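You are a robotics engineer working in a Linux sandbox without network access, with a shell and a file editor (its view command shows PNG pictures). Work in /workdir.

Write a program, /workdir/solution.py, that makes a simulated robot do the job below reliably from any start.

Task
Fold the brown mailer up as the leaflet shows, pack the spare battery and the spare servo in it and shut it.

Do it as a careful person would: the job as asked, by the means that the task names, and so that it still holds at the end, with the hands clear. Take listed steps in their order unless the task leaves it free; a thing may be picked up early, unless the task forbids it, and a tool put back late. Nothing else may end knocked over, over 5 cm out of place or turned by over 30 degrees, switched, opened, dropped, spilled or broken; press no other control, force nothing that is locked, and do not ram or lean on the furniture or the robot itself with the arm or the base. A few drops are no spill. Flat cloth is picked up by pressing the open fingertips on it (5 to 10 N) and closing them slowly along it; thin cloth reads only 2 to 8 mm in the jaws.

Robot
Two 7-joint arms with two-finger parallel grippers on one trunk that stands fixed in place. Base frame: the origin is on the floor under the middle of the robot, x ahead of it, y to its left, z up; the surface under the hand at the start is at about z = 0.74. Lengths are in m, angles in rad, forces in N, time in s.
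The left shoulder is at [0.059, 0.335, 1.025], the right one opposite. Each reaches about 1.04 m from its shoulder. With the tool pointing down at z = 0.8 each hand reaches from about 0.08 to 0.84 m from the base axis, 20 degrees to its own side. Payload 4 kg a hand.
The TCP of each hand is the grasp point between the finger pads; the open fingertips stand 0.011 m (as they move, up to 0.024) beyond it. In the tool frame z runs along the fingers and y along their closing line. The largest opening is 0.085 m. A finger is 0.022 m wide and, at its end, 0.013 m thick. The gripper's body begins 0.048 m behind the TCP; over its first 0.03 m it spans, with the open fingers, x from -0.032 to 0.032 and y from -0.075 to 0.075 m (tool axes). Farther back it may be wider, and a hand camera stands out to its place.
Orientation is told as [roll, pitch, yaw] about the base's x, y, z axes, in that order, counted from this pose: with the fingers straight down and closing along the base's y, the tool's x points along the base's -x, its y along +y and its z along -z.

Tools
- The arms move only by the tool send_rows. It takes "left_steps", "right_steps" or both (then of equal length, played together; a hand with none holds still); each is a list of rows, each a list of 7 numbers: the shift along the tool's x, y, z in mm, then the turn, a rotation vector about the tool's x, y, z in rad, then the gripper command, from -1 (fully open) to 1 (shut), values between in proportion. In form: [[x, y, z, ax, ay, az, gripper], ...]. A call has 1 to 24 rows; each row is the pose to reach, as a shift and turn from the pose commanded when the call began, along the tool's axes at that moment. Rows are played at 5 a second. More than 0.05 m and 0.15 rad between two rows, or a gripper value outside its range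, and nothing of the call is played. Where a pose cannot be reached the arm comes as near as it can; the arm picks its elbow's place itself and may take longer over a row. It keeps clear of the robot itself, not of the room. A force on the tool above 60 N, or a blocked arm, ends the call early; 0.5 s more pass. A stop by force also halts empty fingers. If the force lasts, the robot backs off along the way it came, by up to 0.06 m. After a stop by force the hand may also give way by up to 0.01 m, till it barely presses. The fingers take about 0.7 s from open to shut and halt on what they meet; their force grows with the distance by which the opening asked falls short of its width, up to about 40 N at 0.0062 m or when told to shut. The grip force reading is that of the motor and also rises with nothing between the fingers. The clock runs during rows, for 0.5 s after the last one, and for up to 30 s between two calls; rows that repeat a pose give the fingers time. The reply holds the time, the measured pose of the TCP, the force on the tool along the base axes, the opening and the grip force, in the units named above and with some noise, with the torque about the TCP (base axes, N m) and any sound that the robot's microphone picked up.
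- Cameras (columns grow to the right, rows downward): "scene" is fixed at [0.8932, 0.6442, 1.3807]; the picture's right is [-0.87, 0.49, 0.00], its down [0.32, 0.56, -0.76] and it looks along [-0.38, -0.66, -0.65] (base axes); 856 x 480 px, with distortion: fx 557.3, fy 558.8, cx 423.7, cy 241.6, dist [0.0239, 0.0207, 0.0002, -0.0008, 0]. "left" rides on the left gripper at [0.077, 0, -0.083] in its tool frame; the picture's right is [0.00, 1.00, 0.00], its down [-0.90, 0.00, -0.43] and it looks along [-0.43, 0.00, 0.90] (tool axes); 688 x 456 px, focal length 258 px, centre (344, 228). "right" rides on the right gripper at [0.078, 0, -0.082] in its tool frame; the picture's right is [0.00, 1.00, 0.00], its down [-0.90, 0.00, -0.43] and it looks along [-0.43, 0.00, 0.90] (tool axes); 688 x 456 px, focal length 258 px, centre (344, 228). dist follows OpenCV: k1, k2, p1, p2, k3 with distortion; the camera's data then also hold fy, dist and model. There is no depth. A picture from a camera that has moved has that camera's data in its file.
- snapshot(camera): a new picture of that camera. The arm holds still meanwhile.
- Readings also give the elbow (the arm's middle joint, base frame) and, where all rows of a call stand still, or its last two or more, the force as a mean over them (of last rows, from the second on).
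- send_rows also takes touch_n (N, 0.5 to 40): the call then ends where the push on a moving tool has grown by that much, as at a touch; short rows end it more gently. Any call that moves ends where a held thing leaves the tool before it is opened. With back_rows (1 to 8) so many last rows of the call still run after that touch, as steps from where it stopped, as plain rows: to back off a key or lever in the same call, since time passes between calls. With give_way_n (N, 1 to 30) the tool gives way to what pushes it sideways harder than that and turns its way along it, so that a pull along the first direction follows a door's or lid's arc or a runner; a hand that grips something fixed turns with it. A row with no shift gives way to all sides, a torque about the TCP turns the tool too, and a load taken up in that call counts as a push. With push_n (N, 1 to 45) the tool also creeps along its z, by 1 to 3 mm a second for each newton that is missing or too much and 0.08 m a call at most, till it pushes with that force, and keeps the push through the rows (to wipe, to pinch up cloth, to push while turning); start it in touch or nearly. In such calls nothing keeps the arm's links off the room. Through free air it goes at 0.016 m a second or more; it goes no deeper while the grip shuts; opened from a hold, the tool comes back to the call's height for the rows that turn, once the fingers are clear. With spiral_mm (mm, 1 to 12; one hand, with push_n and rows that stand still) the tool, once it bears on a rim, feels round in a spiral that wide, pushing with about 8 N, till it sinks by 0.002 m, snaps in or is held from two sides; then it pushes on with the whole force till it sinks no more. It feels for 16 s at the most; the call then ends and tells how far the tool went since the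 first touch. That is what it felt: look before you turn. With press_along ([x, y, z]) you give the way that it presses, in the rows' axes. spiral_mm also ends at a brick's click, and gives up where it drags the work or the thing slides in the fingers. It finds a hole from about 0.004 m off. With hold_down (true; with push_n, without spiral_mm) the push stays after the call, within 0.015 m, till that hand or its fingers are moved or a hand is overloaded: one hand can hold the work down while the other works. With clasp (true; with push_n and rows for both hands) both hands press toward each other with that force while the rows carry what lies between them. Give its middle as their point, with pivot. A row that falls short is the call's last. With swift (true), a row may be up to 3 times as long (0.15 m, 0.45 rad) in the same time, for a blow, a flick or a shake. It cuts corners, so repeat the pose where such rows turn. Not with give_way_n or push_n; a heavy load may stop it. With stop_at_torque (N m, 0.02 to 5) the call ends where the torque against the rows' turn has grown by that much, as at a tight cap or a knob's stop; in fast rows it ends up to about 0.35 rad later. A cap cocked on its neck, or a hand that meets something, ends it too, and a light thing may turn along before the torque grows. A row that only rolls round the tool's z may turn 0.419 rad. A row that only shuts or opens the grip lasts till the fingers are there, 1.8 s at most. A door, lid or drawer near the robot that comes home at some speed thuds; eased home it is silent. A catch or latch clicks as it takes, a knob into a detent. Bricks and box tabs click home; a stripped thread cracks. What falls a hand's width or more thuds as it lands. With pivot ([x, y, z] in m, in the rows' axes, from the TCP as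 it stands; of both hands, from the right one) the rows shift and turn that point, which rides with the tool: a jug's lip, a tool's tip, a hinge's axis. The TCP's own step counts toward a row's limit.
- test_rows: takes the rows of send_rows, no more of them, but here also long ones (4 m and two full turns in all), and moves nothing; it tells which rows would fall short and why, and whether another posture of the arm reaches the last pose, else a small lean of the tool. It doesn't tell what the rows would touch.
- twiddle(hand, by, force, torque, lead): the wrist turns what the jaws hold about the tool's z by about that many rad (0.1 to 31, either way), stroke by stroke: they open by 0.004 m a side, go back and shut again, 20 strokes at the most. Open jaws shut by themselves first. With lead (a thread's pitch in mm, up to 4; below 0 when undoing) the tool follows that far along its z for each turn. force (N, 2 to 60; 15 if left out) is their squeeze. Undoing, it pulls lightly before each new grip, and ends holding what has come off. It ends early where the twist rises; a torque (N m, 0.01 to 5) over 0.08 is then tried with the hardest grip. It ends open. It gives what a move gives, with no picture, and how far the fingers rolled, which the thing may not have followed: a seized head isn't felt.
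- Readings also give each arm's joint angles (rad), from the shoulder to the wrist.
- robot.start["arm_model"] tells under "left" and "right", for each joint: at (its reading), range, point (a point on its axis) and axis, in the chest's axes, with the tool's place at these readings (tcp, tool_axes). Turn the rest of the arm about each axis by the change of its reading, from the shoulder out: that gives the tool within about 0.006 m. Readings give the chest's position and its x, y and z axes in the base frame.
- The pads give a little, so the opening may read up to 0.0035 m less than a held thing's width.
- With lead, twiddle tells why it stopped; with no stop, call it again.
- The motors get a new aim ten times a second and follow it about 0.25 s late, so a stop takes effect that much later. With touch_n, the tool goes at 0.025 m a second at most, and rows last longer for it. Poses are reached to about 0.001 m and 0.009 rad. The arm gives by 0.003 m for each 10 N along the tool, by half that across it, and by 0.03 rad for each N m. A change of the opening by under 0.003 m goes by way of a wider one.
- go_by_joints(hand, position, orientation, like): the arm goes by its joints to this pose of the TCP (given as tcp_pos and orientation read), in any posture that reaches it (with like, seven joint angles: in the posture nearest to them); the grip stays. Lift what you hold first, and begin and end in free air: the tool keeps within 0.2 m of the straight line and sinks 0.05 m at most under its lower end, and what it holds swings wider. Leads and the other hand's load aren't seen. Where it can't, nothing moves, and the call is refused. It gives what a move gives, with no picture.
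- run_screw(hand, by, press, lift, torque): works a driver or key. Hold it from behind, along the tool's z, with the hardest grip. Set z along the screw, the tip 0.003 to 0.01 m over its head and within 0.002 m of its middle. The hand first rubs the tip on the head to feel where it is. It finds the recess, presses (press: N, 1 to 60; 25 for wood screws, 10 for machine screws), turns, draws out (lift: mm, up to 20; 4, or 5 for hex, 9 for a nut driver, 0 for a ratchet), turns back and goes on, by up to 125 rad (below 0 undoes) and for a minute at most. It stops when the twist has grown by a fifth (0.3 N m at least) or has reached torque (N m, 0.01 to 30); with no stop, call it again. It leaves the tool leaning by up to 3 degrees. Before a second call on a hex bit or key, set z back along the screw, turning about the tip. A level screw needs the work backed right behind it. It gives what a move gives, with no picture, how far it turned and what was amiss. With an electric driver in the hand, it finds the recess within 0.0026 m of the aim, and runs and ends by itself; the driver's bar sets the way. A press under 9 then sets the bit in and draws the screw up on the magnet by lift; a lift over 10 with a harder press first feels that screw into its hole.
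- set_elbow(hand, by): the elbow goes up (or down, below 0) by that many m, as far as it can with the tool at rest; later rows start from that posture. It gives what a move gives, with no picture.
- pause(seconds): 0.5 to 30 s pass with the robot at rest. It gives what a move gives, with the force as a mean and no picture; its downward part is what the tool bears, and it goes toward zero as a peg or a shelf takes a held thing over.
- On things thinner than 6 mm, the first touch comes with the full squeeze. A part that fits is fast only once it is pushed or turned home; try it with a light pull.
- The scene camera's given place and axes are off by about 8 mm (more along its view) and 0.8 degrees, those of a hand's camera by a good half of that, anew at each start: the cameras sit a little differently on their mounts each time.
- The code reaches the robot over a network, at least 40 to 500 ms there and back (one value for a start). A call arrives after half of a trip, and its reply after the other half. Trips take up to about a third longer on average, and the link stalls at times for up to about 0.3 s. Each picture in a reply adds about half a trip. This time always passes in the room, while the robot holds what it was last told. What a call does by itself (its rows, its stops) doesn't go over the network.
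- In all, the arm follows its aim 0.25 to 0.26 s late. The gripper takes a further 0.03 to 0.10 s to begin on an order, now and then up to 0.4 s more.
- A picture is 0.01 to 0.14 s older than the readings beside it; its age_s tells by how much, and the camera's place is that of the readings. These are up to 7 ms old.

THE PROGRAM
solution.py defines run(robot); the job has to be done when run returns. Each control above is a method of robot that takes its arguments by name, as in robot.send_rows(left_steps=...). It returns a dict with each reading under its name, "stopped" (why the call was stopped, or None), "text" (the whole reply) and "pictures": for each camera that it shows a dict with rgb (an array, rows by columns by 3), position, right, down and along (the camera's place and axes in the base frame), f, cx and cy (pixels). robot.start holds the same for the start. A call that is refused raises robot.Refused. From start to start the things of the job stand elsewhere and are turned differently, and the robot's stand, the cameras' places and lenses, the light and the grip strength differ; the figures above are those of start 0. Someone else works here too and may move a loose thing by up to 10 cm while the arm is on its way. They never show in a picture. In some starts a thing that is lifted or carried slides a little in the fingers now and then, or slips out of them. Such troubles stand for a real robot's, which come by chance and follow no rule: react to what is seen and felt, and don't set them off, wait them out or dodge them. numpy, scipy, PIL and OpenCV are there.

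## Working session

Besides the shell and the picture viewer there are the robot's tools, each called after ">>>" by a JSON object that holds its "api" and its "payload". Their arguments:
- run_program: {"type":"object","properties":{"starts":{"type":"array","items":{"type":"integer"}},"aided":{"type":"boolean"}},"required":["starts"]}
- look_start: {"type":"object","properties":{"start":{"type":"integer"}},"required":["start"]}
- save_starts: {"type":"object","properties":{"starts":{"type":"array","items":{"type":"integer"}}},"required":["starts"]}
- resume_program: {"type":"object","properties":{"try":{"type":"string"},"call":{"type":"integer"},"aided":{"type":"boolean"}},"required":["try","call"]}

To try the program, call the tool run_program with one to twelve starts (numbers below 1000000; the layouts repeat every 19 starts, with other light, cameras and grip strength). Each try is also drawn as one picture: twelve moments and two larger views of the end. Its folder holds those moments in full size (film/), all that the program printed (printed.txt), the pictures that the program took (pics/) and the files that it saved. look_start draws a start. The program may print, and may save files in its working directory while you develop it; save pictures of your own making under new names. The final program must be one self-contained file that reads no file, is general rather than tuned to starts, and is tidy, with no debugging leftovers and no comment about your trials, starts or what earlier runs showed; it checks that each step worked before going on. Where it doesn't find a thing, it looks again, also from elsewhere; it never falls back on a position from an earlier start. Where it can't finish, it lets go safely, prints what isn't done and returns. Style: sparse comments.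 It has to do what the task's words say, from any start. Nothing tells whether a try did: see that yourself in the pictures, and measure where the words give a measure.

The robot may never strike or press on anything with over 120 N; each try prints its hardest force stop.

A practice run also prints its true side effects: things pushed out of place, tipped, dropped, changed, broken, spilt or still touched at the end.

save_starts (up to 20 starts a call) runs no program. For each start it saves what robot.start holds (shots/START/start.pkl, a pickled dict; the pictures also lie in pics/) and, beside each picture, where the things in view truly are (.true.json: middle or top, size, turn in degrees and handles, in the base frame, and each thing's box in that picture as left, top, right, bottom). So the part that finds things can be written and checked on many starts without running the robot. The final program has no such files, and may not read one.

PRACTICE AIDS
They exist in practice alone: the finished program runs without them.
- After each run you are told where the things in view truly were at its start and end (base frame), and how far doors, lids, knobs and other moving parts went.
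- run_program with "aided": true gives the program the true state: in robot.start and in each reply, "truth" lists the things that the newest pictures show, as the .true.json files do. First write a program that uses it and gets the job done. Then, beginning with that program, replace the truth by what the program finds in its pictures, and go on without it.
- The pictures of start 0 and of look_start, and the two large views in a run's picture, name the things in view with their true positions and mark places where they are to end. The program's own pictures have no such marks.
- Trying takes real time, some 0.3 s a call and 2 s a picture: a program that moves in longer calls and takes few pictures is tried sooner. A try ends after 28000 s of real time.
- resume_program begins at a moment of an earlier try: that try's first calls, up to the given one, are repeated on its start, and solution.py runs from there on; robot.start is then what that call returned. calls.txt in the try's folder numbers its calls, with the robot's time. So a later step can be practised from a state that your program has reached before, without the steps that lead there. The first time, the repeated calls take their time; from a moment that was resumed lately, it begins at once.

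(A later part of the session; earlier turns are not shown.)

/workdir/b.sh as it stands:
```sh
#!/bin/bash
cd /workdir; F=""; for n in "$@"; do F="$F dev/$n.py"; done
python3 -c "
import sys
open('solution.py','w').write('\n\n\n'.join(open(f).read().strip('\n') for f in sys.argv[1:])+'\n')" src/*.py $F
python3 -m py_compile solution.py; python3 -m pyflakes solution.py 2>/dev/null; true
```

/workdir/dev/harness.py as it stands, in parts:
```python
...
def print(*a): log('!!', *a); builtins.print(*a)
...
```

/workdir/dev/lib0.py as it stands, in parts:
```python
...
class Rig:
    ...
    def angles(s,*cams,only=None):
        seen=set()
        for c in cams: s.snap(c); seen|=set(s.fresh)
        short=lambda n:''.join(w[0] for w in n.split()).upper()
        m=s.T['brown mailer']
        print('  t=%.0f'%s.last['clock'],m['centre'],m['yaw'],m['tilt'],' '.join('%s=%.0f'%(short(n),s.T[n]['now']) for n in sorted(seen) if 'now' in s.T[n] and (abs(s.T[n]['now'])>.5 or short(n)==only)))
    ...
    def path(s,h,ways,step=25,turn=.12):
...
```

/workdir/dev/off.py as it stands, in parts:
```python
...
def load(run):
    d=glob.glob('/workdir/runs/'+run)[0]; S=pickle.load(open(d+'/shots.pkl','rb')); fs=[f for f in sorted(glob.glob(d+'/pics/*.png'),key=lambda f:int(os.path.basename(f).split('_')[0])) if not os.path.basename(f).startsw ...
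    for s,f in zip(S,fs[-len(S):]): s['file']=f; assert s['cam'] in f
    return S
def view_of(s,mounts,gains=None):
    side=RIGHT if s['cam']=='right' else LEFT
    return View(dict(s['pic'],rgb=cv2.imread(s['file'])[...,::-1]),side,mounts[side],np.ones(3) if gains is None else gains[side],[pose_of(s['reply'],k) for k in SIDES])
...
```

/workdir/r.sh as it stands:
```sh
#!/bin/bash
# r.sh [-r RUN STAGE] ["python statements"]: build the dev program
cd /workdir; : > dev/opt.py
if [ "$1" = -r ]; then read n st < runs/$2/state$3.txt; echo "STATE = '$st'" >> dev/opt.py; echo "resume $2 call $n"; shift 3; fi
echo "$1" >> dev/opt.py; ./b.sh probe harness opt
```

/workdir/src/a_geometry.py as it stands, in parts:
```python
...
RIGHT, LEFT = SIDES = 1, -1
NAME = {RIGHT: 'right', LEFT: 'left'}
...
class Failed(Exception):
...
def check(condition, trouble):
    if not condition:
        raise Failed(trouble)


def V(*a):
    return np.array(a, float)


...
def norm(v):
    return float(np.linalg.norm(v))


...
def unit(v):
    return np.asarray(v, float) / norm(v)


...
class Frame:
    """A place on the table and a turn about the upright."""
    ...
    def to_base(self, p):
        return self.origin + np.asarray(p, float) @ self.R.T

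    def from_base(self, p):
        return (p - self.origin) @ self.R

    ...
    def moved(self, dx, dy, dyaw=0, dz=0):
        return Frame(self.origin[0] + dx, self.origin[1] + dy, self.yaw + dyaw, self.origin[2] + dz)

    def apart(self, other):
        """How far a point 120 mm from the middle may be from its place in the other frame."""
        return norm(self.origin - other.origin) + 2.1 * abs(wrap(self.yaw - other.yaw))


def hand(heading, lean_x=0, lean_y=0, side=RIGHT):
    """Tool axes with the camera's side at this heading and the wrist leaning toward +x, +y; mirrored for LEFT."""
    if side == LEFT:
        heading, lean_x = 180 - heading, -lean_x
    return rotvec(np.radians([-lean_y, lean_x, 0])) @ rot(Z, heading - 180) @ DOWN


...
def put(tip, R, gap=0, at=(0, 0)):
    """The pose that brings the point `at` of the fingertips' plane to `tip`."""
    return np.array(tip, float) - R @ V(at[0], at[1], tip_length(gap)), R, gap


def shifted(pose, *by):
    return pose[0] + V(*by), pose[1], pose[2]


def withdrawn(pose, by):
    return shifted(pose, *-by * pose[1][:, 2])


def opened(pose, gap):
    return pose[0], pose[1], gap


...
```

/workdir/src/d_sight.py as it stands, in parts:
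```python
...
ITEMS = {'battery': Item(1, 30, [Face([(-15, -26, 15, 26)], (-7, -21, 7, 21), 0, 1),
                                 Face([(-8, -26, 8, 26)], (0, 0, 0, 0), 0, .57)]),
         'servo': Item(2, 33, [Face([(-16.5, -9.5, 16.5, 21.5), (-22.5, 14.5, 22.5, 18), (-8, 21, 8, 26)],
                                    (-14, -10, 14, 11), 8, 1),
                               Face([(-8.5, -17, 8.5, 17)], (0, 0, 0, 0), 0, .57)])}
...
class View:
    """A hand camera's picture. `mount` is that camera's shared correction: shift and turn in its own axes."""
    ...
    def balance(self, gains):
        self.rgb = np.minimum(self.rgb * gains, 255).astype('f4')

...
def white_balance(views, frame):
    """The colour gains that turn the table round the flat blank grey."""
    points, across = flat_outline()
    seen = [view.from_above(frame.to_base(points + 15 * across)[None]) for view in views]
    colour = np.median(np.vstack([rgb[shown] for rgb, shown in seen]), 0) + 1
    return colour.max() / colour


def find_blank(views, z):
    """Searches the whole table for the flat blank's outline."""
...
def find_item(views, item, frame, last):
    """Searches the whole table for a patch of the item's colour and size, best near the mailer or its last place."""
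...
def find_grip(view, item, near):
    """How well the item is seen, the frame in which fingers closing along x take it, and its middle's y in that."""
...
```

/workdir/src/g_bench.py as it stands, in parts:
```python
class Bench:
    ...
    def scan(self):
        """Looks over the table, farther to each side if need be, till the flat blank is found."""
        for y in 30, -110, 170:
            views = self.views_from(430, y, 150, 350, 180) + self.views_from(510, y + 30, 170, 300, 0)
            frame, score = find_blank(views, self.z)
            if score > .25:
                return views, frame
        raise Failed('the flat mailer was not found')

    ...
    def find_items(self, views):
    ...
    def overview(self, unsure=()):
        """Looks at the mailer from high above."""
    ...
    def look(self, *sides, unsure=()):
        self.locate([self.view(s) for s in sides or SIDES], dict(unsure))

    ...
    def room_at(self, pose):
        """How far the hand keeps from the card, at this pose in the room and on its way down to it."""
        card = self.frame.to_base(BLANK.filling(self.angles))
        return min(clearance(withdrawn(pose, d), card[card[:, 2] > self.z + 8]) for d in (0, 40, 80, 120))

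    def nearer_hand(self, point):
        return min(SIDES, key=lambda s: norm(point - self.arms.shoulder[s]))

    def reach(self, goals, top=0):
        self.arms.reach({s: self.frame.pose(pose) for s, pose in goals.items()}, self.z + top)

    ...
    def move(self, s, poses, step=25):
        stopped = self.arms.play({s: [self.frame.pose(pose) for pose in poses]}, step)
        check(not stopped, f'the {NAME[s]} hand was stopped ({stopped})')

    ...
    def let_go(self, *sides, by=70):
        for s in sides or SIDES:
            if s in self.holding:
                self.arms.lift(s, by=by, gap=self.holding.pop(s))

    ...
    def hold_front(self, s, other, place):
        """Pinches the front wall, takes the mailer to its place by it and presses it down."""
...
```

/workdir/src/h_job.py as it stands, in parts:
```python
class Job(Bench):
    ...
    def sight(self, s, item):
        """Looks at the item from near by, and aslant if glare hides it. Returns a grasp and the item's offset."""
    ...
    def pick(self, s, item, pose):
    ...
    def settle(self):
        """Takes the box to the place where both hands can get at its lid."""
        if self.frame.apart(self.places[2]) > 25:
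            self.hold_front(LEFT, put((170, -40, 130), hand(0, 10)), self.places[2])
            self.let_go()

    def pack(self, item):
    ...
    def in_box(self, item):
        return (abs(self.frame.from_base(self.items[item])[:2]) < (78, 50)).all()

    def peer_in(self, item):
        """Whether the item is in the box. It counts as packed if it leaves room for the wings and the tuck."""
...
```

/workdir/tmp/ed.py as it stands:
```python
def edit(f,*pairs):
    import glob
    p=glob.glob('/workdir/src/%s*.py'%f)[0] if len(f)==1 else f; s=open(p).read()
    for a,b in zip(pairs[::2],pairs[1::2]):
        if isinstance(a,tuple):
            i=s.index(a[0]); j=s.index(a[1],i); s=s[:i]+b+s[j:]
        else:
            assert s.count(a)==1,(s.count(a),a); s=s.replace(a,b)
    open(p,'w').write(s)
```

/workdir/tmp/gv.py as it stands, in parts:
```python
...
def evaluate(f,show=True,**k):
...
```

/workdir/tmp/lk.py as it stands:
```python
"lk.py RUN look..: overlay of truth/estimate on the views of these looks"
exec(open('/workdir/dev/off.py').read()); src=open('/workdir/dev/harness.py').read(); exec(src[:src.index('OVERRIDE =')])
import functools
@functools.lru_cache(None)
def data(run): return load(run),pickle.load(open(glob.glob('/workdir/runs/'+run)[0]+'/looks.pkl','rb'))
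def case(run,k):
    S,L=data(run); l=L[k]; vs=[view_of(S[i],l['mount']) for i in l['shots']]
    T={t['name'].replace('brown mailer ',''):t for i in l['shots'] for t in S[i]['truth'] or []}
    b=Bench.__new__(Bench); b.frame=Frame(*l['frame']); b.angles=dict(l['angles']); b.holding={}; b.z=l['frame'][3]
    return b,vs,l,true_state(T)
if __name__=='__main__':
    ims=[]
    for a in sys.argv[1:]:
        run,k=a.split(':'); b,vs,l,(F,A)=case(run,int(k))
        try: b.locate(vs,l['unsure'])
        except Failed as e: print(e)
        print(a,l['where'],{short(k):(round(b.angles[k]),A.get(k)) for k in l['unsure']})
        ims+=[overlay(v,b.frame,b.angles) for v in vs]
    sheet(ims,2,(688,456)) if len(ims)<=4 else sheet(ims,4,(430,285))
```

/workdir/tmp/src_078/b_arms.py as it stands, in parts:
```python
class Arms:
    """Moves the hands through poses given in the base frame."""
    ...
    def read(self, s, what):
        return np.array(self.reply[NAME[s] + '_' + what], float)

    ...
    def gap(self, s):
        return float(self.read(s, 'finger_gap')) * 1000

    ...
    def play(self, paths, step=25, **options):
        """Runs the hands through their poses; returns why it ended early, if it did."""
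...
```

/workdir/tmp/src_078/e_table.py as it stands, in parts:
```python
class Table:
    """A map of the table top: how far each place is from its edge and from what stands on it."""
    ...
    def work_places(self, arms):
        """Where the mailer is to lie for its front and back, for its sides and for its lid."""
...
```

```bash
cd /workdir && cat > tmp/sv.py <<'EOF'
"sv.py GLOB: table map, places and items from the survey pictures, without and with white balance"
__name__='x'
exec(open('/workdir/tmp/lk.py').read())
ims=[]
for d in sorted(sum((glob.glob('/workdir/runs/'+g) for g in sys.argv[1:]),[])):
    run=os.path.basename(d); S,L=data(run); M=L[-1]['mount']; F=Frame(*L[0]['frame']); out=[]
    arms=Arms.__new__(Arms); st=pickle.load(open('/workdir/shots/0/start.pkl','rb')); arms.shoulder={s:(V(*st['chest position'])+st['arm_model'][NAME[s]]['point'][1])*1000 for s in SIDES}
    for m in (0,1):
        vs=[view_of(x,M) for x in S[:6]]
        if m:
            G={s:white_balance([v for v in vs if v.side==s],F) for s in SIDES}
            for v in vs: v.balance(G[v.side])
        it={k:find_item(vs,k,F,F.origin) for k in ITEMS}
        T=Table(vs,F,list(it.values())); out.append((it,T,T.work_places(arms)))
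    (i0,t0,p0),(i1,t1,p1)=out
    late=[view_of(S[i],M) for l in L if l['where'].startswith('overview') for i in l['shots']][-2:]
    print(run,'items',[round(norm(i0[k]-i1[k])) for k in ITEMS],'places',[round(a.apart(b)) for a,b in zip(p0,p1)],'map diff %.1f %.1f'%(abs(t0.inside-t1.inside).mean(),abs(t0.clear-t1.clear).clip(0,50).mean()),'false blank %.2f'%find_blank(late,740)[1],flush=True)
EOF
export OMP_NUM_THREADS=1 OPENBLAS_NUM_THREADS=1
(timeout 560 python tmp/sv.py '076_*' '073_*' > tmp/o1.txt 2>&1 &) ; timeout 560 python tmp/sv.py '075_*' > tmp/o2.txt 2>&1; sleep 45; cat tmp/o1.txt tmp/o2.txt
```

```text
073_start100 items [0, 0] places [5, 0, 0] map diff 0.9 0.1 false blank 0.27
073_start102 items [0, 0] places [0, 0, 0] map diff 0.0 0.0 false blank 0.27
073_start104 items [0, 0] places [0, 0, 0] map diff 0.0 0.0 false blank 0.24
073_start88 items [0, 0] places [0, 0, 0] map diff 0.0 0.1 false blank 0.24
076_start193 items [0, 0] places [0, 0, 0] map diff 1.4 2.5 false blank 0.32
076_start195 items [0, 0] places [0, 0, 0] map diff 0.0 0.0 false blank 0.25
076_start199 items [0, 0] places [0, 0, 0] map diff 0.0 0.0 false blank 0.27
076_start202 items [0, 0] places [0, 0, 0] map diff 0.0 0.0 false blank 0.24
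076_start203 items [0, 0] places [0, 0, 0] map diff 0.0 0.2 false blank 0.31
076_start204 items [0, 0] places [0, 0, 0] map diff 0.0 0.0 false blank 0.25
076_start205 items [0, 0] places [0, 0, 0] map diff 0.0 0.4 false blank 0.32
076_start206 items [0, 0] places [0, 0, 0] map diff 0.0 0.0 false blank 0.25
076_start207 items [6, 0] places [0, 0, 0] map diff 0.1 0.0 false blank 0.32
076_start208 items [0, 0] places [0, 0, 0] map diff 0.0 0.0 false blank 0.27
076_start212 items [0, 0] places [0, 0, 0] map diff 0.0 0.0 false blank 0.34
076_start214 items [0, 0] places [0, 0, 0] map diff 0.0 0.0 false blank 0.25
075_start190 items [0, 0] places [0, 0, 0] map diff 0.0 0.0 false blank 0.26
075_start191 items [0, 0] places [0, 0, 0] map diff 0.1 0.1 false blank 0.25
075_start192 items [0, 0] places [0, 0, 0] map diff 0.0 0.0 false blank 0.26
075_start193 items [0, 0] places [0, 0, 0] map diff 0.1 0.4 false blank 0.85
075_start194 items [0, 4] places [0, 0, 0] map diff 0.0 0.0 false blank 0.35
075_start195 items [0, 0] places [0, 0, 0] map diff 0.0 0.0 false blank 0.32
075_start196 items [4, 0] places [0, 0, 0] map diff 10.8 5.4 false blank 0.24
075_start197 items [0, 0] places [0, 0, 0] map diff 0.0 0.0 false blank 0.27
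075_start198 items [0, 4] places [0, 0, 0] map diff 0.0 0.1 false blank 0.34
075_start199 items [0, 0] places [0, 0, 0] map diff 0.0 0.0 false blank 0.27
075_start200 items [0, 0] places [0, 0, 0] map diff 0.0 0.0 false blank 0.30
075_start201 items [0, 0] places [0, 0, 0] map diff 0.0 0.0 false blank 0.26
```

```bash
cd /workdir && cat > tmp/e2.py <<'EOF'
exec(open('/workdir/tmp/gv.py').read())
t0=time.time(); R=evaluate(find_grip); print((time.time()-t0)/len(D))
for n in '032_right 036_right 039_right 058_right 084_right'.split():
    p='/workdir/runs/077_start307/pics/'+n; j=json.load(open(p+'.json')); j['rgb']=cv2.imread(p+'.png')[...,::-1]
    r=[find_grip(View(j,1,np.zeros(6),np.array(g),[]),'servo',V(287,-48,752)) for g in ((1,1,1),(1.18,1.1,1))]
    print(n,*['%.2f %s %d |'%(sc,fr.origin[:2].round(),fr.yaw) for sc,fr,_ in r])
EOF
timeout 500 python tmp/e2.py
```

```text
battery 83 score [0.84, 0.91, 0.94, 0.95, 0.96] ('x', [0.1, 0.8, 1.3]) ('y', [0.0, 0.9, 1.0]) ('yaw', [0.0, 1.0, 2.0])
servo 76 score [0.36, 0.74, 0.85, 0.87, 0.9] ('x', [0.3, 1.3, 3.4]) ('y', [1.3, 2.2, 5.0]) ('yaw', [1.0, 3.0, 179.0])
   119 076_start203 116 servo 180 0.86 -0.9 2.1 179
   120 076_start203 121 servo 180 0.85 -1.0 2.0 -178
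   133 076_start206 18 servo 0 0.36 -3.3 -2.9 -23
   138 076_start206 119 servo 0 0.58 -3.4 -2.8 -21
   148 076_start212 11 servo 0 0.61 1.3 -5.0 35
0.17173684767957004
032_right 0.67 [276. -50.] 231 | 0.84 [275. -48.] 228 |
036_right 0.56 [287. -48.] 246 | 0.59 [287. -52.] 219 |
039_right 0.72 [274. -51.] 225 | 0.74 [275. -51.] 225 |
058_right 0.68 [277. -43.] 258 | 0.84 [275. -42.] 249 |
084_right 0.76 [272. -32.] 270 | 0.84 [270. -32.] 267 |
```

```bash
cd /workdir && sed -i 's/if score > .25:/if score > .3:/' src/g_bench.py && for f in runs/06[1679]_*/log.txt runs/07[356]_*/log.txt; do grep -E '^!!.*(slipped|lie well|room)|^  (items|peer|pick )' $f | awk -v r=$(basename $(dirname $f)) '/^  pick /{p=$0} /^!!/{print r, $0; n=1; next} n&&/items|peer/{print "      ", substr($0,1,170); n=0}'; done
```

```text
061_start38 !! packing the servo: the servo does not lie well in the box
         peer servo True {'battery': np.float64(-26.131661483566763), 'servo': np.float64(27.082886657070663)} [27.1  6.7 15. ] (array([26.5,  8.2, 12.1]), np.float64(-1.6946977
061_start51 !! the front wall: the battery slipped out
         items battery [ 576. -129.  748.] m[322.6 165.8] yaw 149 tilt 0 err 5 servo [ 536. -213.  749.] m[397.9 111.1] yaw -52 tilt 0 err 1
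061_start51 !! packing the battery: the battery slipped out
         items battery [ 559. -167.  748.] m[177.7 119.7] yaw -175 tilt 0 err 4 servo [ 536. -213.  749.] m[223.9  97. ] yaw -42 tilt 0 err 1
061_start55 !! packing the servo: the servo slipped out
         items servo [ 589. -103.  749.] m[110.3 150.9] yaw 4 tilt 0 err 3
067_start63 !! packing the servo: the servo slipped out
         items servo [ 549. -126.  749.] m[133.7 114.6] yaw 16 tilt 180 err 4
067_start66 !! the front wall: the battery slipped out
         items battery [ 461. -193.  748.] m[ 16.6 329.5] yaw -109 tilt 0 err 6 servo [ 527. -303.  749.] m[-88.9 402.5] yaw 57 tilt 0 err 1
069_start77 !! packing the battery: the battery slipped out
         items battery [ 390. -263.  748.] m[284.2 -64.6] yaw 45 tilt 0 err 7 servo [ 307. -292.  749.] m[ 311.8 -148.1] yaw -86 tilt 0 err 1
069_start77 !! packing the battery: the battery slipped out
         items battery [ 358. -265.  748.] m[285.4 -96.8] yaw 11 tilt 0 err 2 servo [ 307. -292.  749.] m[ 311.5 -148.3] yaw -86 tilt 0 err 1
073_start104 !! packing the servo: the servo does not lie well in the box
         peer servo False {'battery': np.float64(25.952058184120027)} [-26.4   7.5  15. ] (array([-26.5,   9.6,  12.1]), np.float64(0.20778723949212008), 0)
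075_start199 !! packing the servo: the servo does not lie well in the box
         peer servo False {'battery': np.float64(26.98697498742846)} [-26.    7.2  15. ] (array([-26.9,   7. ,  12.3]), np.float64(-0.08727293603703856), 0)
076_start203 !! packing the servo: the servo slipped out
         peer servo False {'battery': np.float64(-24.036175710594314)} [28.6  7.4 15. ] (array([170.6, -97.4,   9.1]), np.float64(-175.57739043585053), 180)
076_start203 !! packing the servo: the servo slipped out
         items servo [ 328. -135.  749.] m[ 153.3 -125. ] yaw 178 tilt 180 err 4
076_start204 !! packing the servo: the servo slipped out
         items servo [ 531. -249.  749.] m[267.1  80.4] yaw -155 tilt 0 err 3
076_start206 !! raising the front wall: the servo slipped out
         items battery [610. -96. 748.] m[195.4 177.7] yaw -10 tilt 0 err 4 servo [ 469. -159.  749.] m[276.3  46.2] yaw 82 tilt 0 err 4
076_start212 !! packing the battery: the battery slipped out
         items battery [619. -74. 748.] m[ 91.3 163.5] yaw 63 tilt 0 err 5 servo [ 562. -186.  749.] m[202.7 105.1] yaw -43 tilt 0 err 3
```

```bash
cd /workdir/tmp && cat > e.py <<'EOF'
from ed import edit
edit('h',('    def pack(self, item):','    def in_box('),'''    def pack(self, item):
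        self.settle()
        if not self.peer_in(item):
            self.find_items(self.overview())
        if item in self.packed:
            return
        s = self.nearer_hand(self.items[item])
        grasp, offset = self.sight(s, item)
        if self.room_at(grasp) < 4 and not self.in_box(item):
            away = self.frame.moved(*80 * unit((self.frame.origin - self.items[item])[:2]))
            self.hold_front(-s, put((s * 230, -40, 200), hand(90)), away)
            self.let_go()
            grasp, offset = self.sight(s, item)
        if self.room_at(grasp) > 0:
            self.pick(s, item, grasp)
            self.stow(s, item, offset)
        else:
            check(self.in_box(item), f'there is no room to grip the {item}')
            self.drag(item)
        self.peer_in(item)
        check(item in self.packed, f'the {item} does not lie well in the box')

    def stow(self, s, item, offset):
        """Carries the held item round the lid and lays it in the free half of the box."""
        x, y, _ = self.frame.from_base(self.items[item])
        slot = -np.sign(sum(self.packed.values()) or s)
        pose = put((slot * 27, 8 - offset, 12.5), hand(-90, -slot * 12, -8))
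        above = withdrawn(pose, 70)
        if y > 40:
            x = np.copysign(max(abs(x), 200), x)
            self.arms.reach({s: (self.frame.to_base((x, y, above[0][2])), *self.arms.aim[s][1:])})
        self.reach({s: shifted(above, np.clip(x, -200, 200) - above[0][0], -10, 0)})
        check(self.arms.gap(s) > 10, f'the {item} slipped out')
        self.look(-s)
        self.items[item] = self.frame.to_base((slot * 27, 8, 15))
        self.reach({s: above})
        self.put_down(s, item, self.frame.pose(pose))

    def drag(self, item):
        """Draws an item away from the walls of the box by a fingertip on its top."""
        x, y, _ = self.frame.from_base(self.items[item])
        s = RIGHT if x > 0 else LEFT
        start = put((np.clip(x, -46, 46), np.clip(y, -22, 20), 12), hand(-90, -x / 6, -8))
        self.reach({s: withdrawn(start, 70), -s: put((-s * 220, -40, 150), hand(0, 15, 0, -s))}, 180)
        self.holding[s] = None
        check(self.arms.play({s: [self.frame.pose(start)]}, step=3, touch_n=3), f'the {item} was not felt')
        way = self.frame.R @ V(np.clip(x, -25, 25) - x, 8 - y, 0)
        self.arms.play({s: [shifted(self.arms.aim[s], *way)] * 3}, step=3, push_n=4)
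        self.items[item] = self.items[item] + way
        self.let_go()

''')
EOF
python e.py; cd ..; cat > dev/drop.txt <<'EOF'
DROPS={'battery':[(48,5,-90)],'servo':[(-48,-14,-90)]}
_pd=Job.put_down
def put_down(self,s,item,pose):
    if self.angles.get(('inner',RIGHT),0)>60 and DROPS[item]:
        x,y,h=DROPS[item].pop(0); p=put((x,y,66),hand(h,0,-8)); self.reach({s:p}); self.move(s,[opened(p,50)]*4+[opened(shifted(p,0,0,40),50)]); self.carried=None
        raise Failed('dropped on purpose')
    _pd(self,s,item,pose)
Job.put_down=put_down
EOF
./r.sh -r 076_start208 10 "STOP_AT=12;OVERRIDE=False
$(cat dev/drop.txt)"
```

```text
resume 076_start208 call 276
```

>>> {"api": "resume_program", "payload": {"try": "076_start208", "call": 276, "aided": true}}

```text
start 208: the program ran to its end; ended at 807 s after 101 calls; force stops 0; side effects: none; picture: runs/080_start208/film.png
truly, at the start (base frame, m): brown mailer middle [0.322, -0.01, 0.741], turned -124.0 degrees; spare battery middle [0.336, -0.24, 0.748], turned -69.0 degrees; brown mailer inside top [0.325, -0.012, 0.743], turned -124.0 degrees; spare servo middle [0.341, -0.321, 0.749], turned -61.0 degrees; red plug middle [0.584, -0.453, 0.746], turned 0.0 degrees; yellow plug middle [0.643, -0.451, 0.746], turned 0.0 degrees; blue plug middle [0.703, -0.451, 0.746], turned 0.0 degrees; brown mailer left back ear middle [0.434, 0.029, 0.741], turned to 0.0 degrees (shut 90.0, open 0.0); brown mailer left outer wall middle [0.38, 0.077, 0.741], turned to -0.0 degrees (shut 90.0, open 0.0); brown mailer back wall middle [0.383, -0.051, 0.741], turned to -0.0 degrees (shut 90.0, open 0.0); brown mailer left wall top middle [0.397, 0.102, 0.741], turned to -0.0 degrees (shut 90.0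, open 0.0); brown mailer left front ear middle [0.315, 0.108, 0.741], turned to -0.0 degrees (shut 90.0, open 0.0); brown mailer front wall middle [0.262, 0.03, 0.741], turned to 0.0 degrees (shut 90.0, open 0.0); brown mailer left inner wall middle [0.413, 0.126, 0.741], turned to -0.0 degrees (shut 90.0, open 0.0); brown mailer left lid wing middle [0.49, -0.019, 0.741], turned to 0.0 degrees (shut 90.0, open 0.0); brown mailer lid middle [0.442, -0.091, 0.741], turned to -0.0 degrees (shut 90.0, open 0.0)
truly, at the end (base frame, m): brown mailer middle [0.463, 0.018, 0.741], turned -91.0 degrees; spare battery middle [0.471, -0.01, 0.751], turned -2.0 degrees; brown mailer inside top [0.467, 0.018, 0.743], turned -91.0 degrees; spare servo middle [0.47, 0.048, 0.752], turned 91.0 degrees; brown mailer tuck flap middle [0.512, 0.017, 0.907], turned to 5.0 degrees (shut 90.0, open 0.0); brown mailer right lid wing middle [0.51, -0.069, 0.84], turned to 0.4 degrees (shut 90.0, open 0.0); brown mailer lid middle [0.512, 0.017, 0.839], turned to 0.4 degrees (shut 90.0, open 0.0); brown mailer right wall top middle [0.461, -0.057, 0.794], turned to 94.2 degrees (shut 90.0, open 0.0); brown mailer right inner wall middle [0.461, -0.053, 0.768], turned to 85.0 degrees (shut 90.0, open 0.0); brown mailer right outer wall middle [0.461, -0.06, 0.768], turned to 89.5 degrees (shut 90.0, open 0.0); brown mailer right back ear middle [0.489, -0.058, 0.767], turned to 89.3 degrees (shut 90.0, open 0.0); brown mailer front wall middle [0.416, 0.019, 0.768], turned to 90.0 degrees (shut 90.0, open 0.0); brown mailer left lid wing middle [0.514, 0.103, 0.839], turned to 0.1 degrees (shut 90.0, open 0.0); brown mailer back wall middle [0.51, 0.017, 0.768], turned to 88.1 degrees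 (shut 90.0, open 0.0); brown mailer left wall top middle [0.464, 0.093, 0.794], turned to 94.0 degrees (shut 90.0, open 0.0); brown mailer left inner wall middle [0.464, 0.089, 0.768], turned to 85.2 degrees (shut 90.0, open 0.0)
truly, parts that move: brown mailer left back ear turns from 90 (shut) to 0 (open) degrees: 0 at the start, 0 to 158.2 on the way, 89.3 at the end; brown mailer left outer wall turns from 90 (shut) to 0 (open) degrees: -0 at the start, -0.2 to 90.7 on the way, 89.5 at the end; brown mailer back wall turns from 90 (shut) to 0 (open) degrees: -0 at the start, -0 to 133.1 on the way, 88.1 at the end; brown mailer left wall top turns from 90 (shut) to 0 (open) degrees: -0 at the start, -0 to 94.3 on the way, 94 at the end; brown mailer left front ear turns from 90 (shut) to 0 (open) degrees: -0 at the start, -26.9 to 164.7 on the way, 89.4 at the end; brown mailer front wall turns from 90 (shut) to 0 (open) degrees: 0 at the start, 0 to 145.8 on the way, 90 at the end; brown mailer left inner wall turns from 90 (shut) to 0 (open) degrees: -0 at the start, -0 to 110.2 on the way, 85.2 at the end; brown mailer left lid wing turns from 90 (shut) to 0 (open) degrees: 0 at the start, 0 to 0.1 on the way, 0.1 at the end
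packing the battery: dropped on purpose
packing the servo: the servo slipped out
packing the servo: dropped on purpose
```

```bash
cd /workdir && tail -60 runs/080_start208/log.txt | cut -c1-220; ls runs | tail -5; cat b.sh
```

```text
== 10 packing the battery['battery'] call 0 t=584
  look0 n=5 overview:1082  (463 21 -91) err 0.9 -0.6 -0.4 | TU=5 rBE=89 rO=90 rT=94 rI=85 lBE=89[98] lO=90 lT=94 lI=85
  items battery [ 413. -263.  748.] m[283.9 -42.6] yaw 22 tilt 0 err 3 servo [ 341. -321.  749.] m[ 343.7 -113.1] yaw 30 tilt 0 err 6
  pick battery right (array([1. , 0. , 3.7]), -69.0, 0)
  picked gap 30.2
  look1 n=14 stow:1557  (463 21 -91) err 1.1 -0.1 -0.8 | FR=90 BA=88 TU=5 rFE=89 rBE=89 rO=90 rT=94 rI=85 lT=94
!! packing the battery: dropped on purpose
  look2 n=24 overview:1082  (463 21 -91) err 0.9 -0.6 -0.4 | TU=5 rBE=89 rO=90 rT=94 rI=85 lBE=89[98] lO=90 lT=94 lI=85
     set_elbow left peer_in:1583 [  67.   39.   43.   79.  -27.   72. -111.] [  54.   36.   18.   78.  -11.   68. -123.] 
  look3 n=27 peer_in:1585  (463 21 -91) err 0.1 0.3 -0.6 | FR=90 BA=88 TU=5 rFE=89 rBE=89 rO=90 rT=94 rI=85 lT=94
  peer battery True {} [49.3  2.4 14. ] (array([49.5,  2.7, 11.3]), np.float64(89.64656364818376), 0)
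     set_elbow right peer_in:1583 [  72.   46.   54.   72.  -36.   79. -112.] [  57.   40.   21.   71.  -14.   72. -127.] 
  look4 n=38 peer_in:1585  (463 18 -91) err 0.3 -0.4 -0.2 | FR=90 BA=88 TU=5 rT=94 lFE=89 lBE=89[98] lO=90 lT=94 lI=85
  peer battery True {'battery': np.float64(27.963824289405686)} [28.   8.9 14. ] (array([27.4,  9.3, 11.3]), np.float64(89.19425119770693), 0)
== 11 packing the servo['servo'] call 36 t=669
  look5 n=43 overview:1082  (463 18 -91) err 0.7 -0.5 -0.2 | TU=5 rBE=89 rO=90 rT=94 rI=85 lBE=89[98] lO=90 lT=94 lI=85
  items servo [ 341. -321.  749.] m[ 340.8 -114.1] yaw 30 tilt 0 err 6
  pick servo right (array([-0.9,  0.5,  2.7]), -61.0, 0)
  picked gap 34.9
!! packing the servo: the servo slipped out
  look6 n=61 overview:1082  (463 18 -91) err 0.6 -0.5 -0.2 | TU=5 rBE=89 rO=90 rT=94 rI=85 lBE=89[98] lO=90 lT=94 lI=85
  look7 n=64 overview:1082  (463 18 -91) err 0.6 -0.6 -0.2 | TU=5 rBE=89 rO=90 rT=94 rI=85 lBE=89[98] lO=90 lT=94 lI=85
  items servo [ 426. -202.  749.] m[220.1 -31.5] yaw 144 tilt 0 err 3
  pick servo right (array([ 1.8, -1.6,  2.7]), 53.0, 0)
  picked gap 35.3
  look8 n=73 stow:1557  (463 18 -91) err 1.2 -0.2 -0.5 | FR=90 BA=88 TU=5 rFE=89 rBE=89 rO=90 rT=94 rI=85 lT=94
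!! packing the servo: dropped on purpose
  look9 n=84 overview:1082  (463 18 -91) err 0.8 -0.3 -0.2 | TU=5 rBE=89 rO=90 rT=94 rI=85 lBE=89[98] lO=90 lT=94 lI=85
  look10 n=86 peer_in:1585  (463 18 -91) err 0.3 0.7 -0.3 | FR=90 BA=88 TU=5 rFE=89 rBE=89 rO=90 rT=94 rI=85 lT=94
  peer servo True {'battery': np.float64(27.963824289405686)} [-45.5 -22.5  14. ] (array([-45.8, -23.3,  12.3]), np.float64(-177.72267778300596), 0)
  look11 n=100 peer_in:1585  (463 18 -91) err 0.8 0.8 -0.4 | FR=90 BA=88 TU=5 rFE=89 rBE=89 rO=90 rT=94 rI=85 lT=94
  peer servo True {'battery': np.float64(27.963824289405686), 'servo': np.float64(-29.237237237237238)} [-29.2   7.1  14. ] (array([-30.8,   5.9,  12.3]), np.float64(-177.59462161003813), 0)
== 12 folding the left wing[-1] call 99 t=806
  aim rms [0.77, 0.67, 0.64] 58
END not done: folding the left wing t=806 FR=90 BA=88 LI=0 TU=5 rFE=89 rBE=89 rO=90 rT=94 rI=85 rW=0 lFE=89 lBE=89 lO=90 lT=94 lI=85 lW=0
078_start319
078_start320
078_start321
078_start322
080_start208
#!/bin/bash
cd /workdir; F=""; for n in "$@"; do F="$F dev/$n.py"; done
python3 -c "
import sys
open('solution.py','w').write('\n\n\n'.join(open(f).read().strip('\n') for f in sys.argv[1:])+'\n')" src/*.py $F
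python3 -m py_compile solution.py; python3 -m pyflakes solution.py 2>/dev/null; true
```

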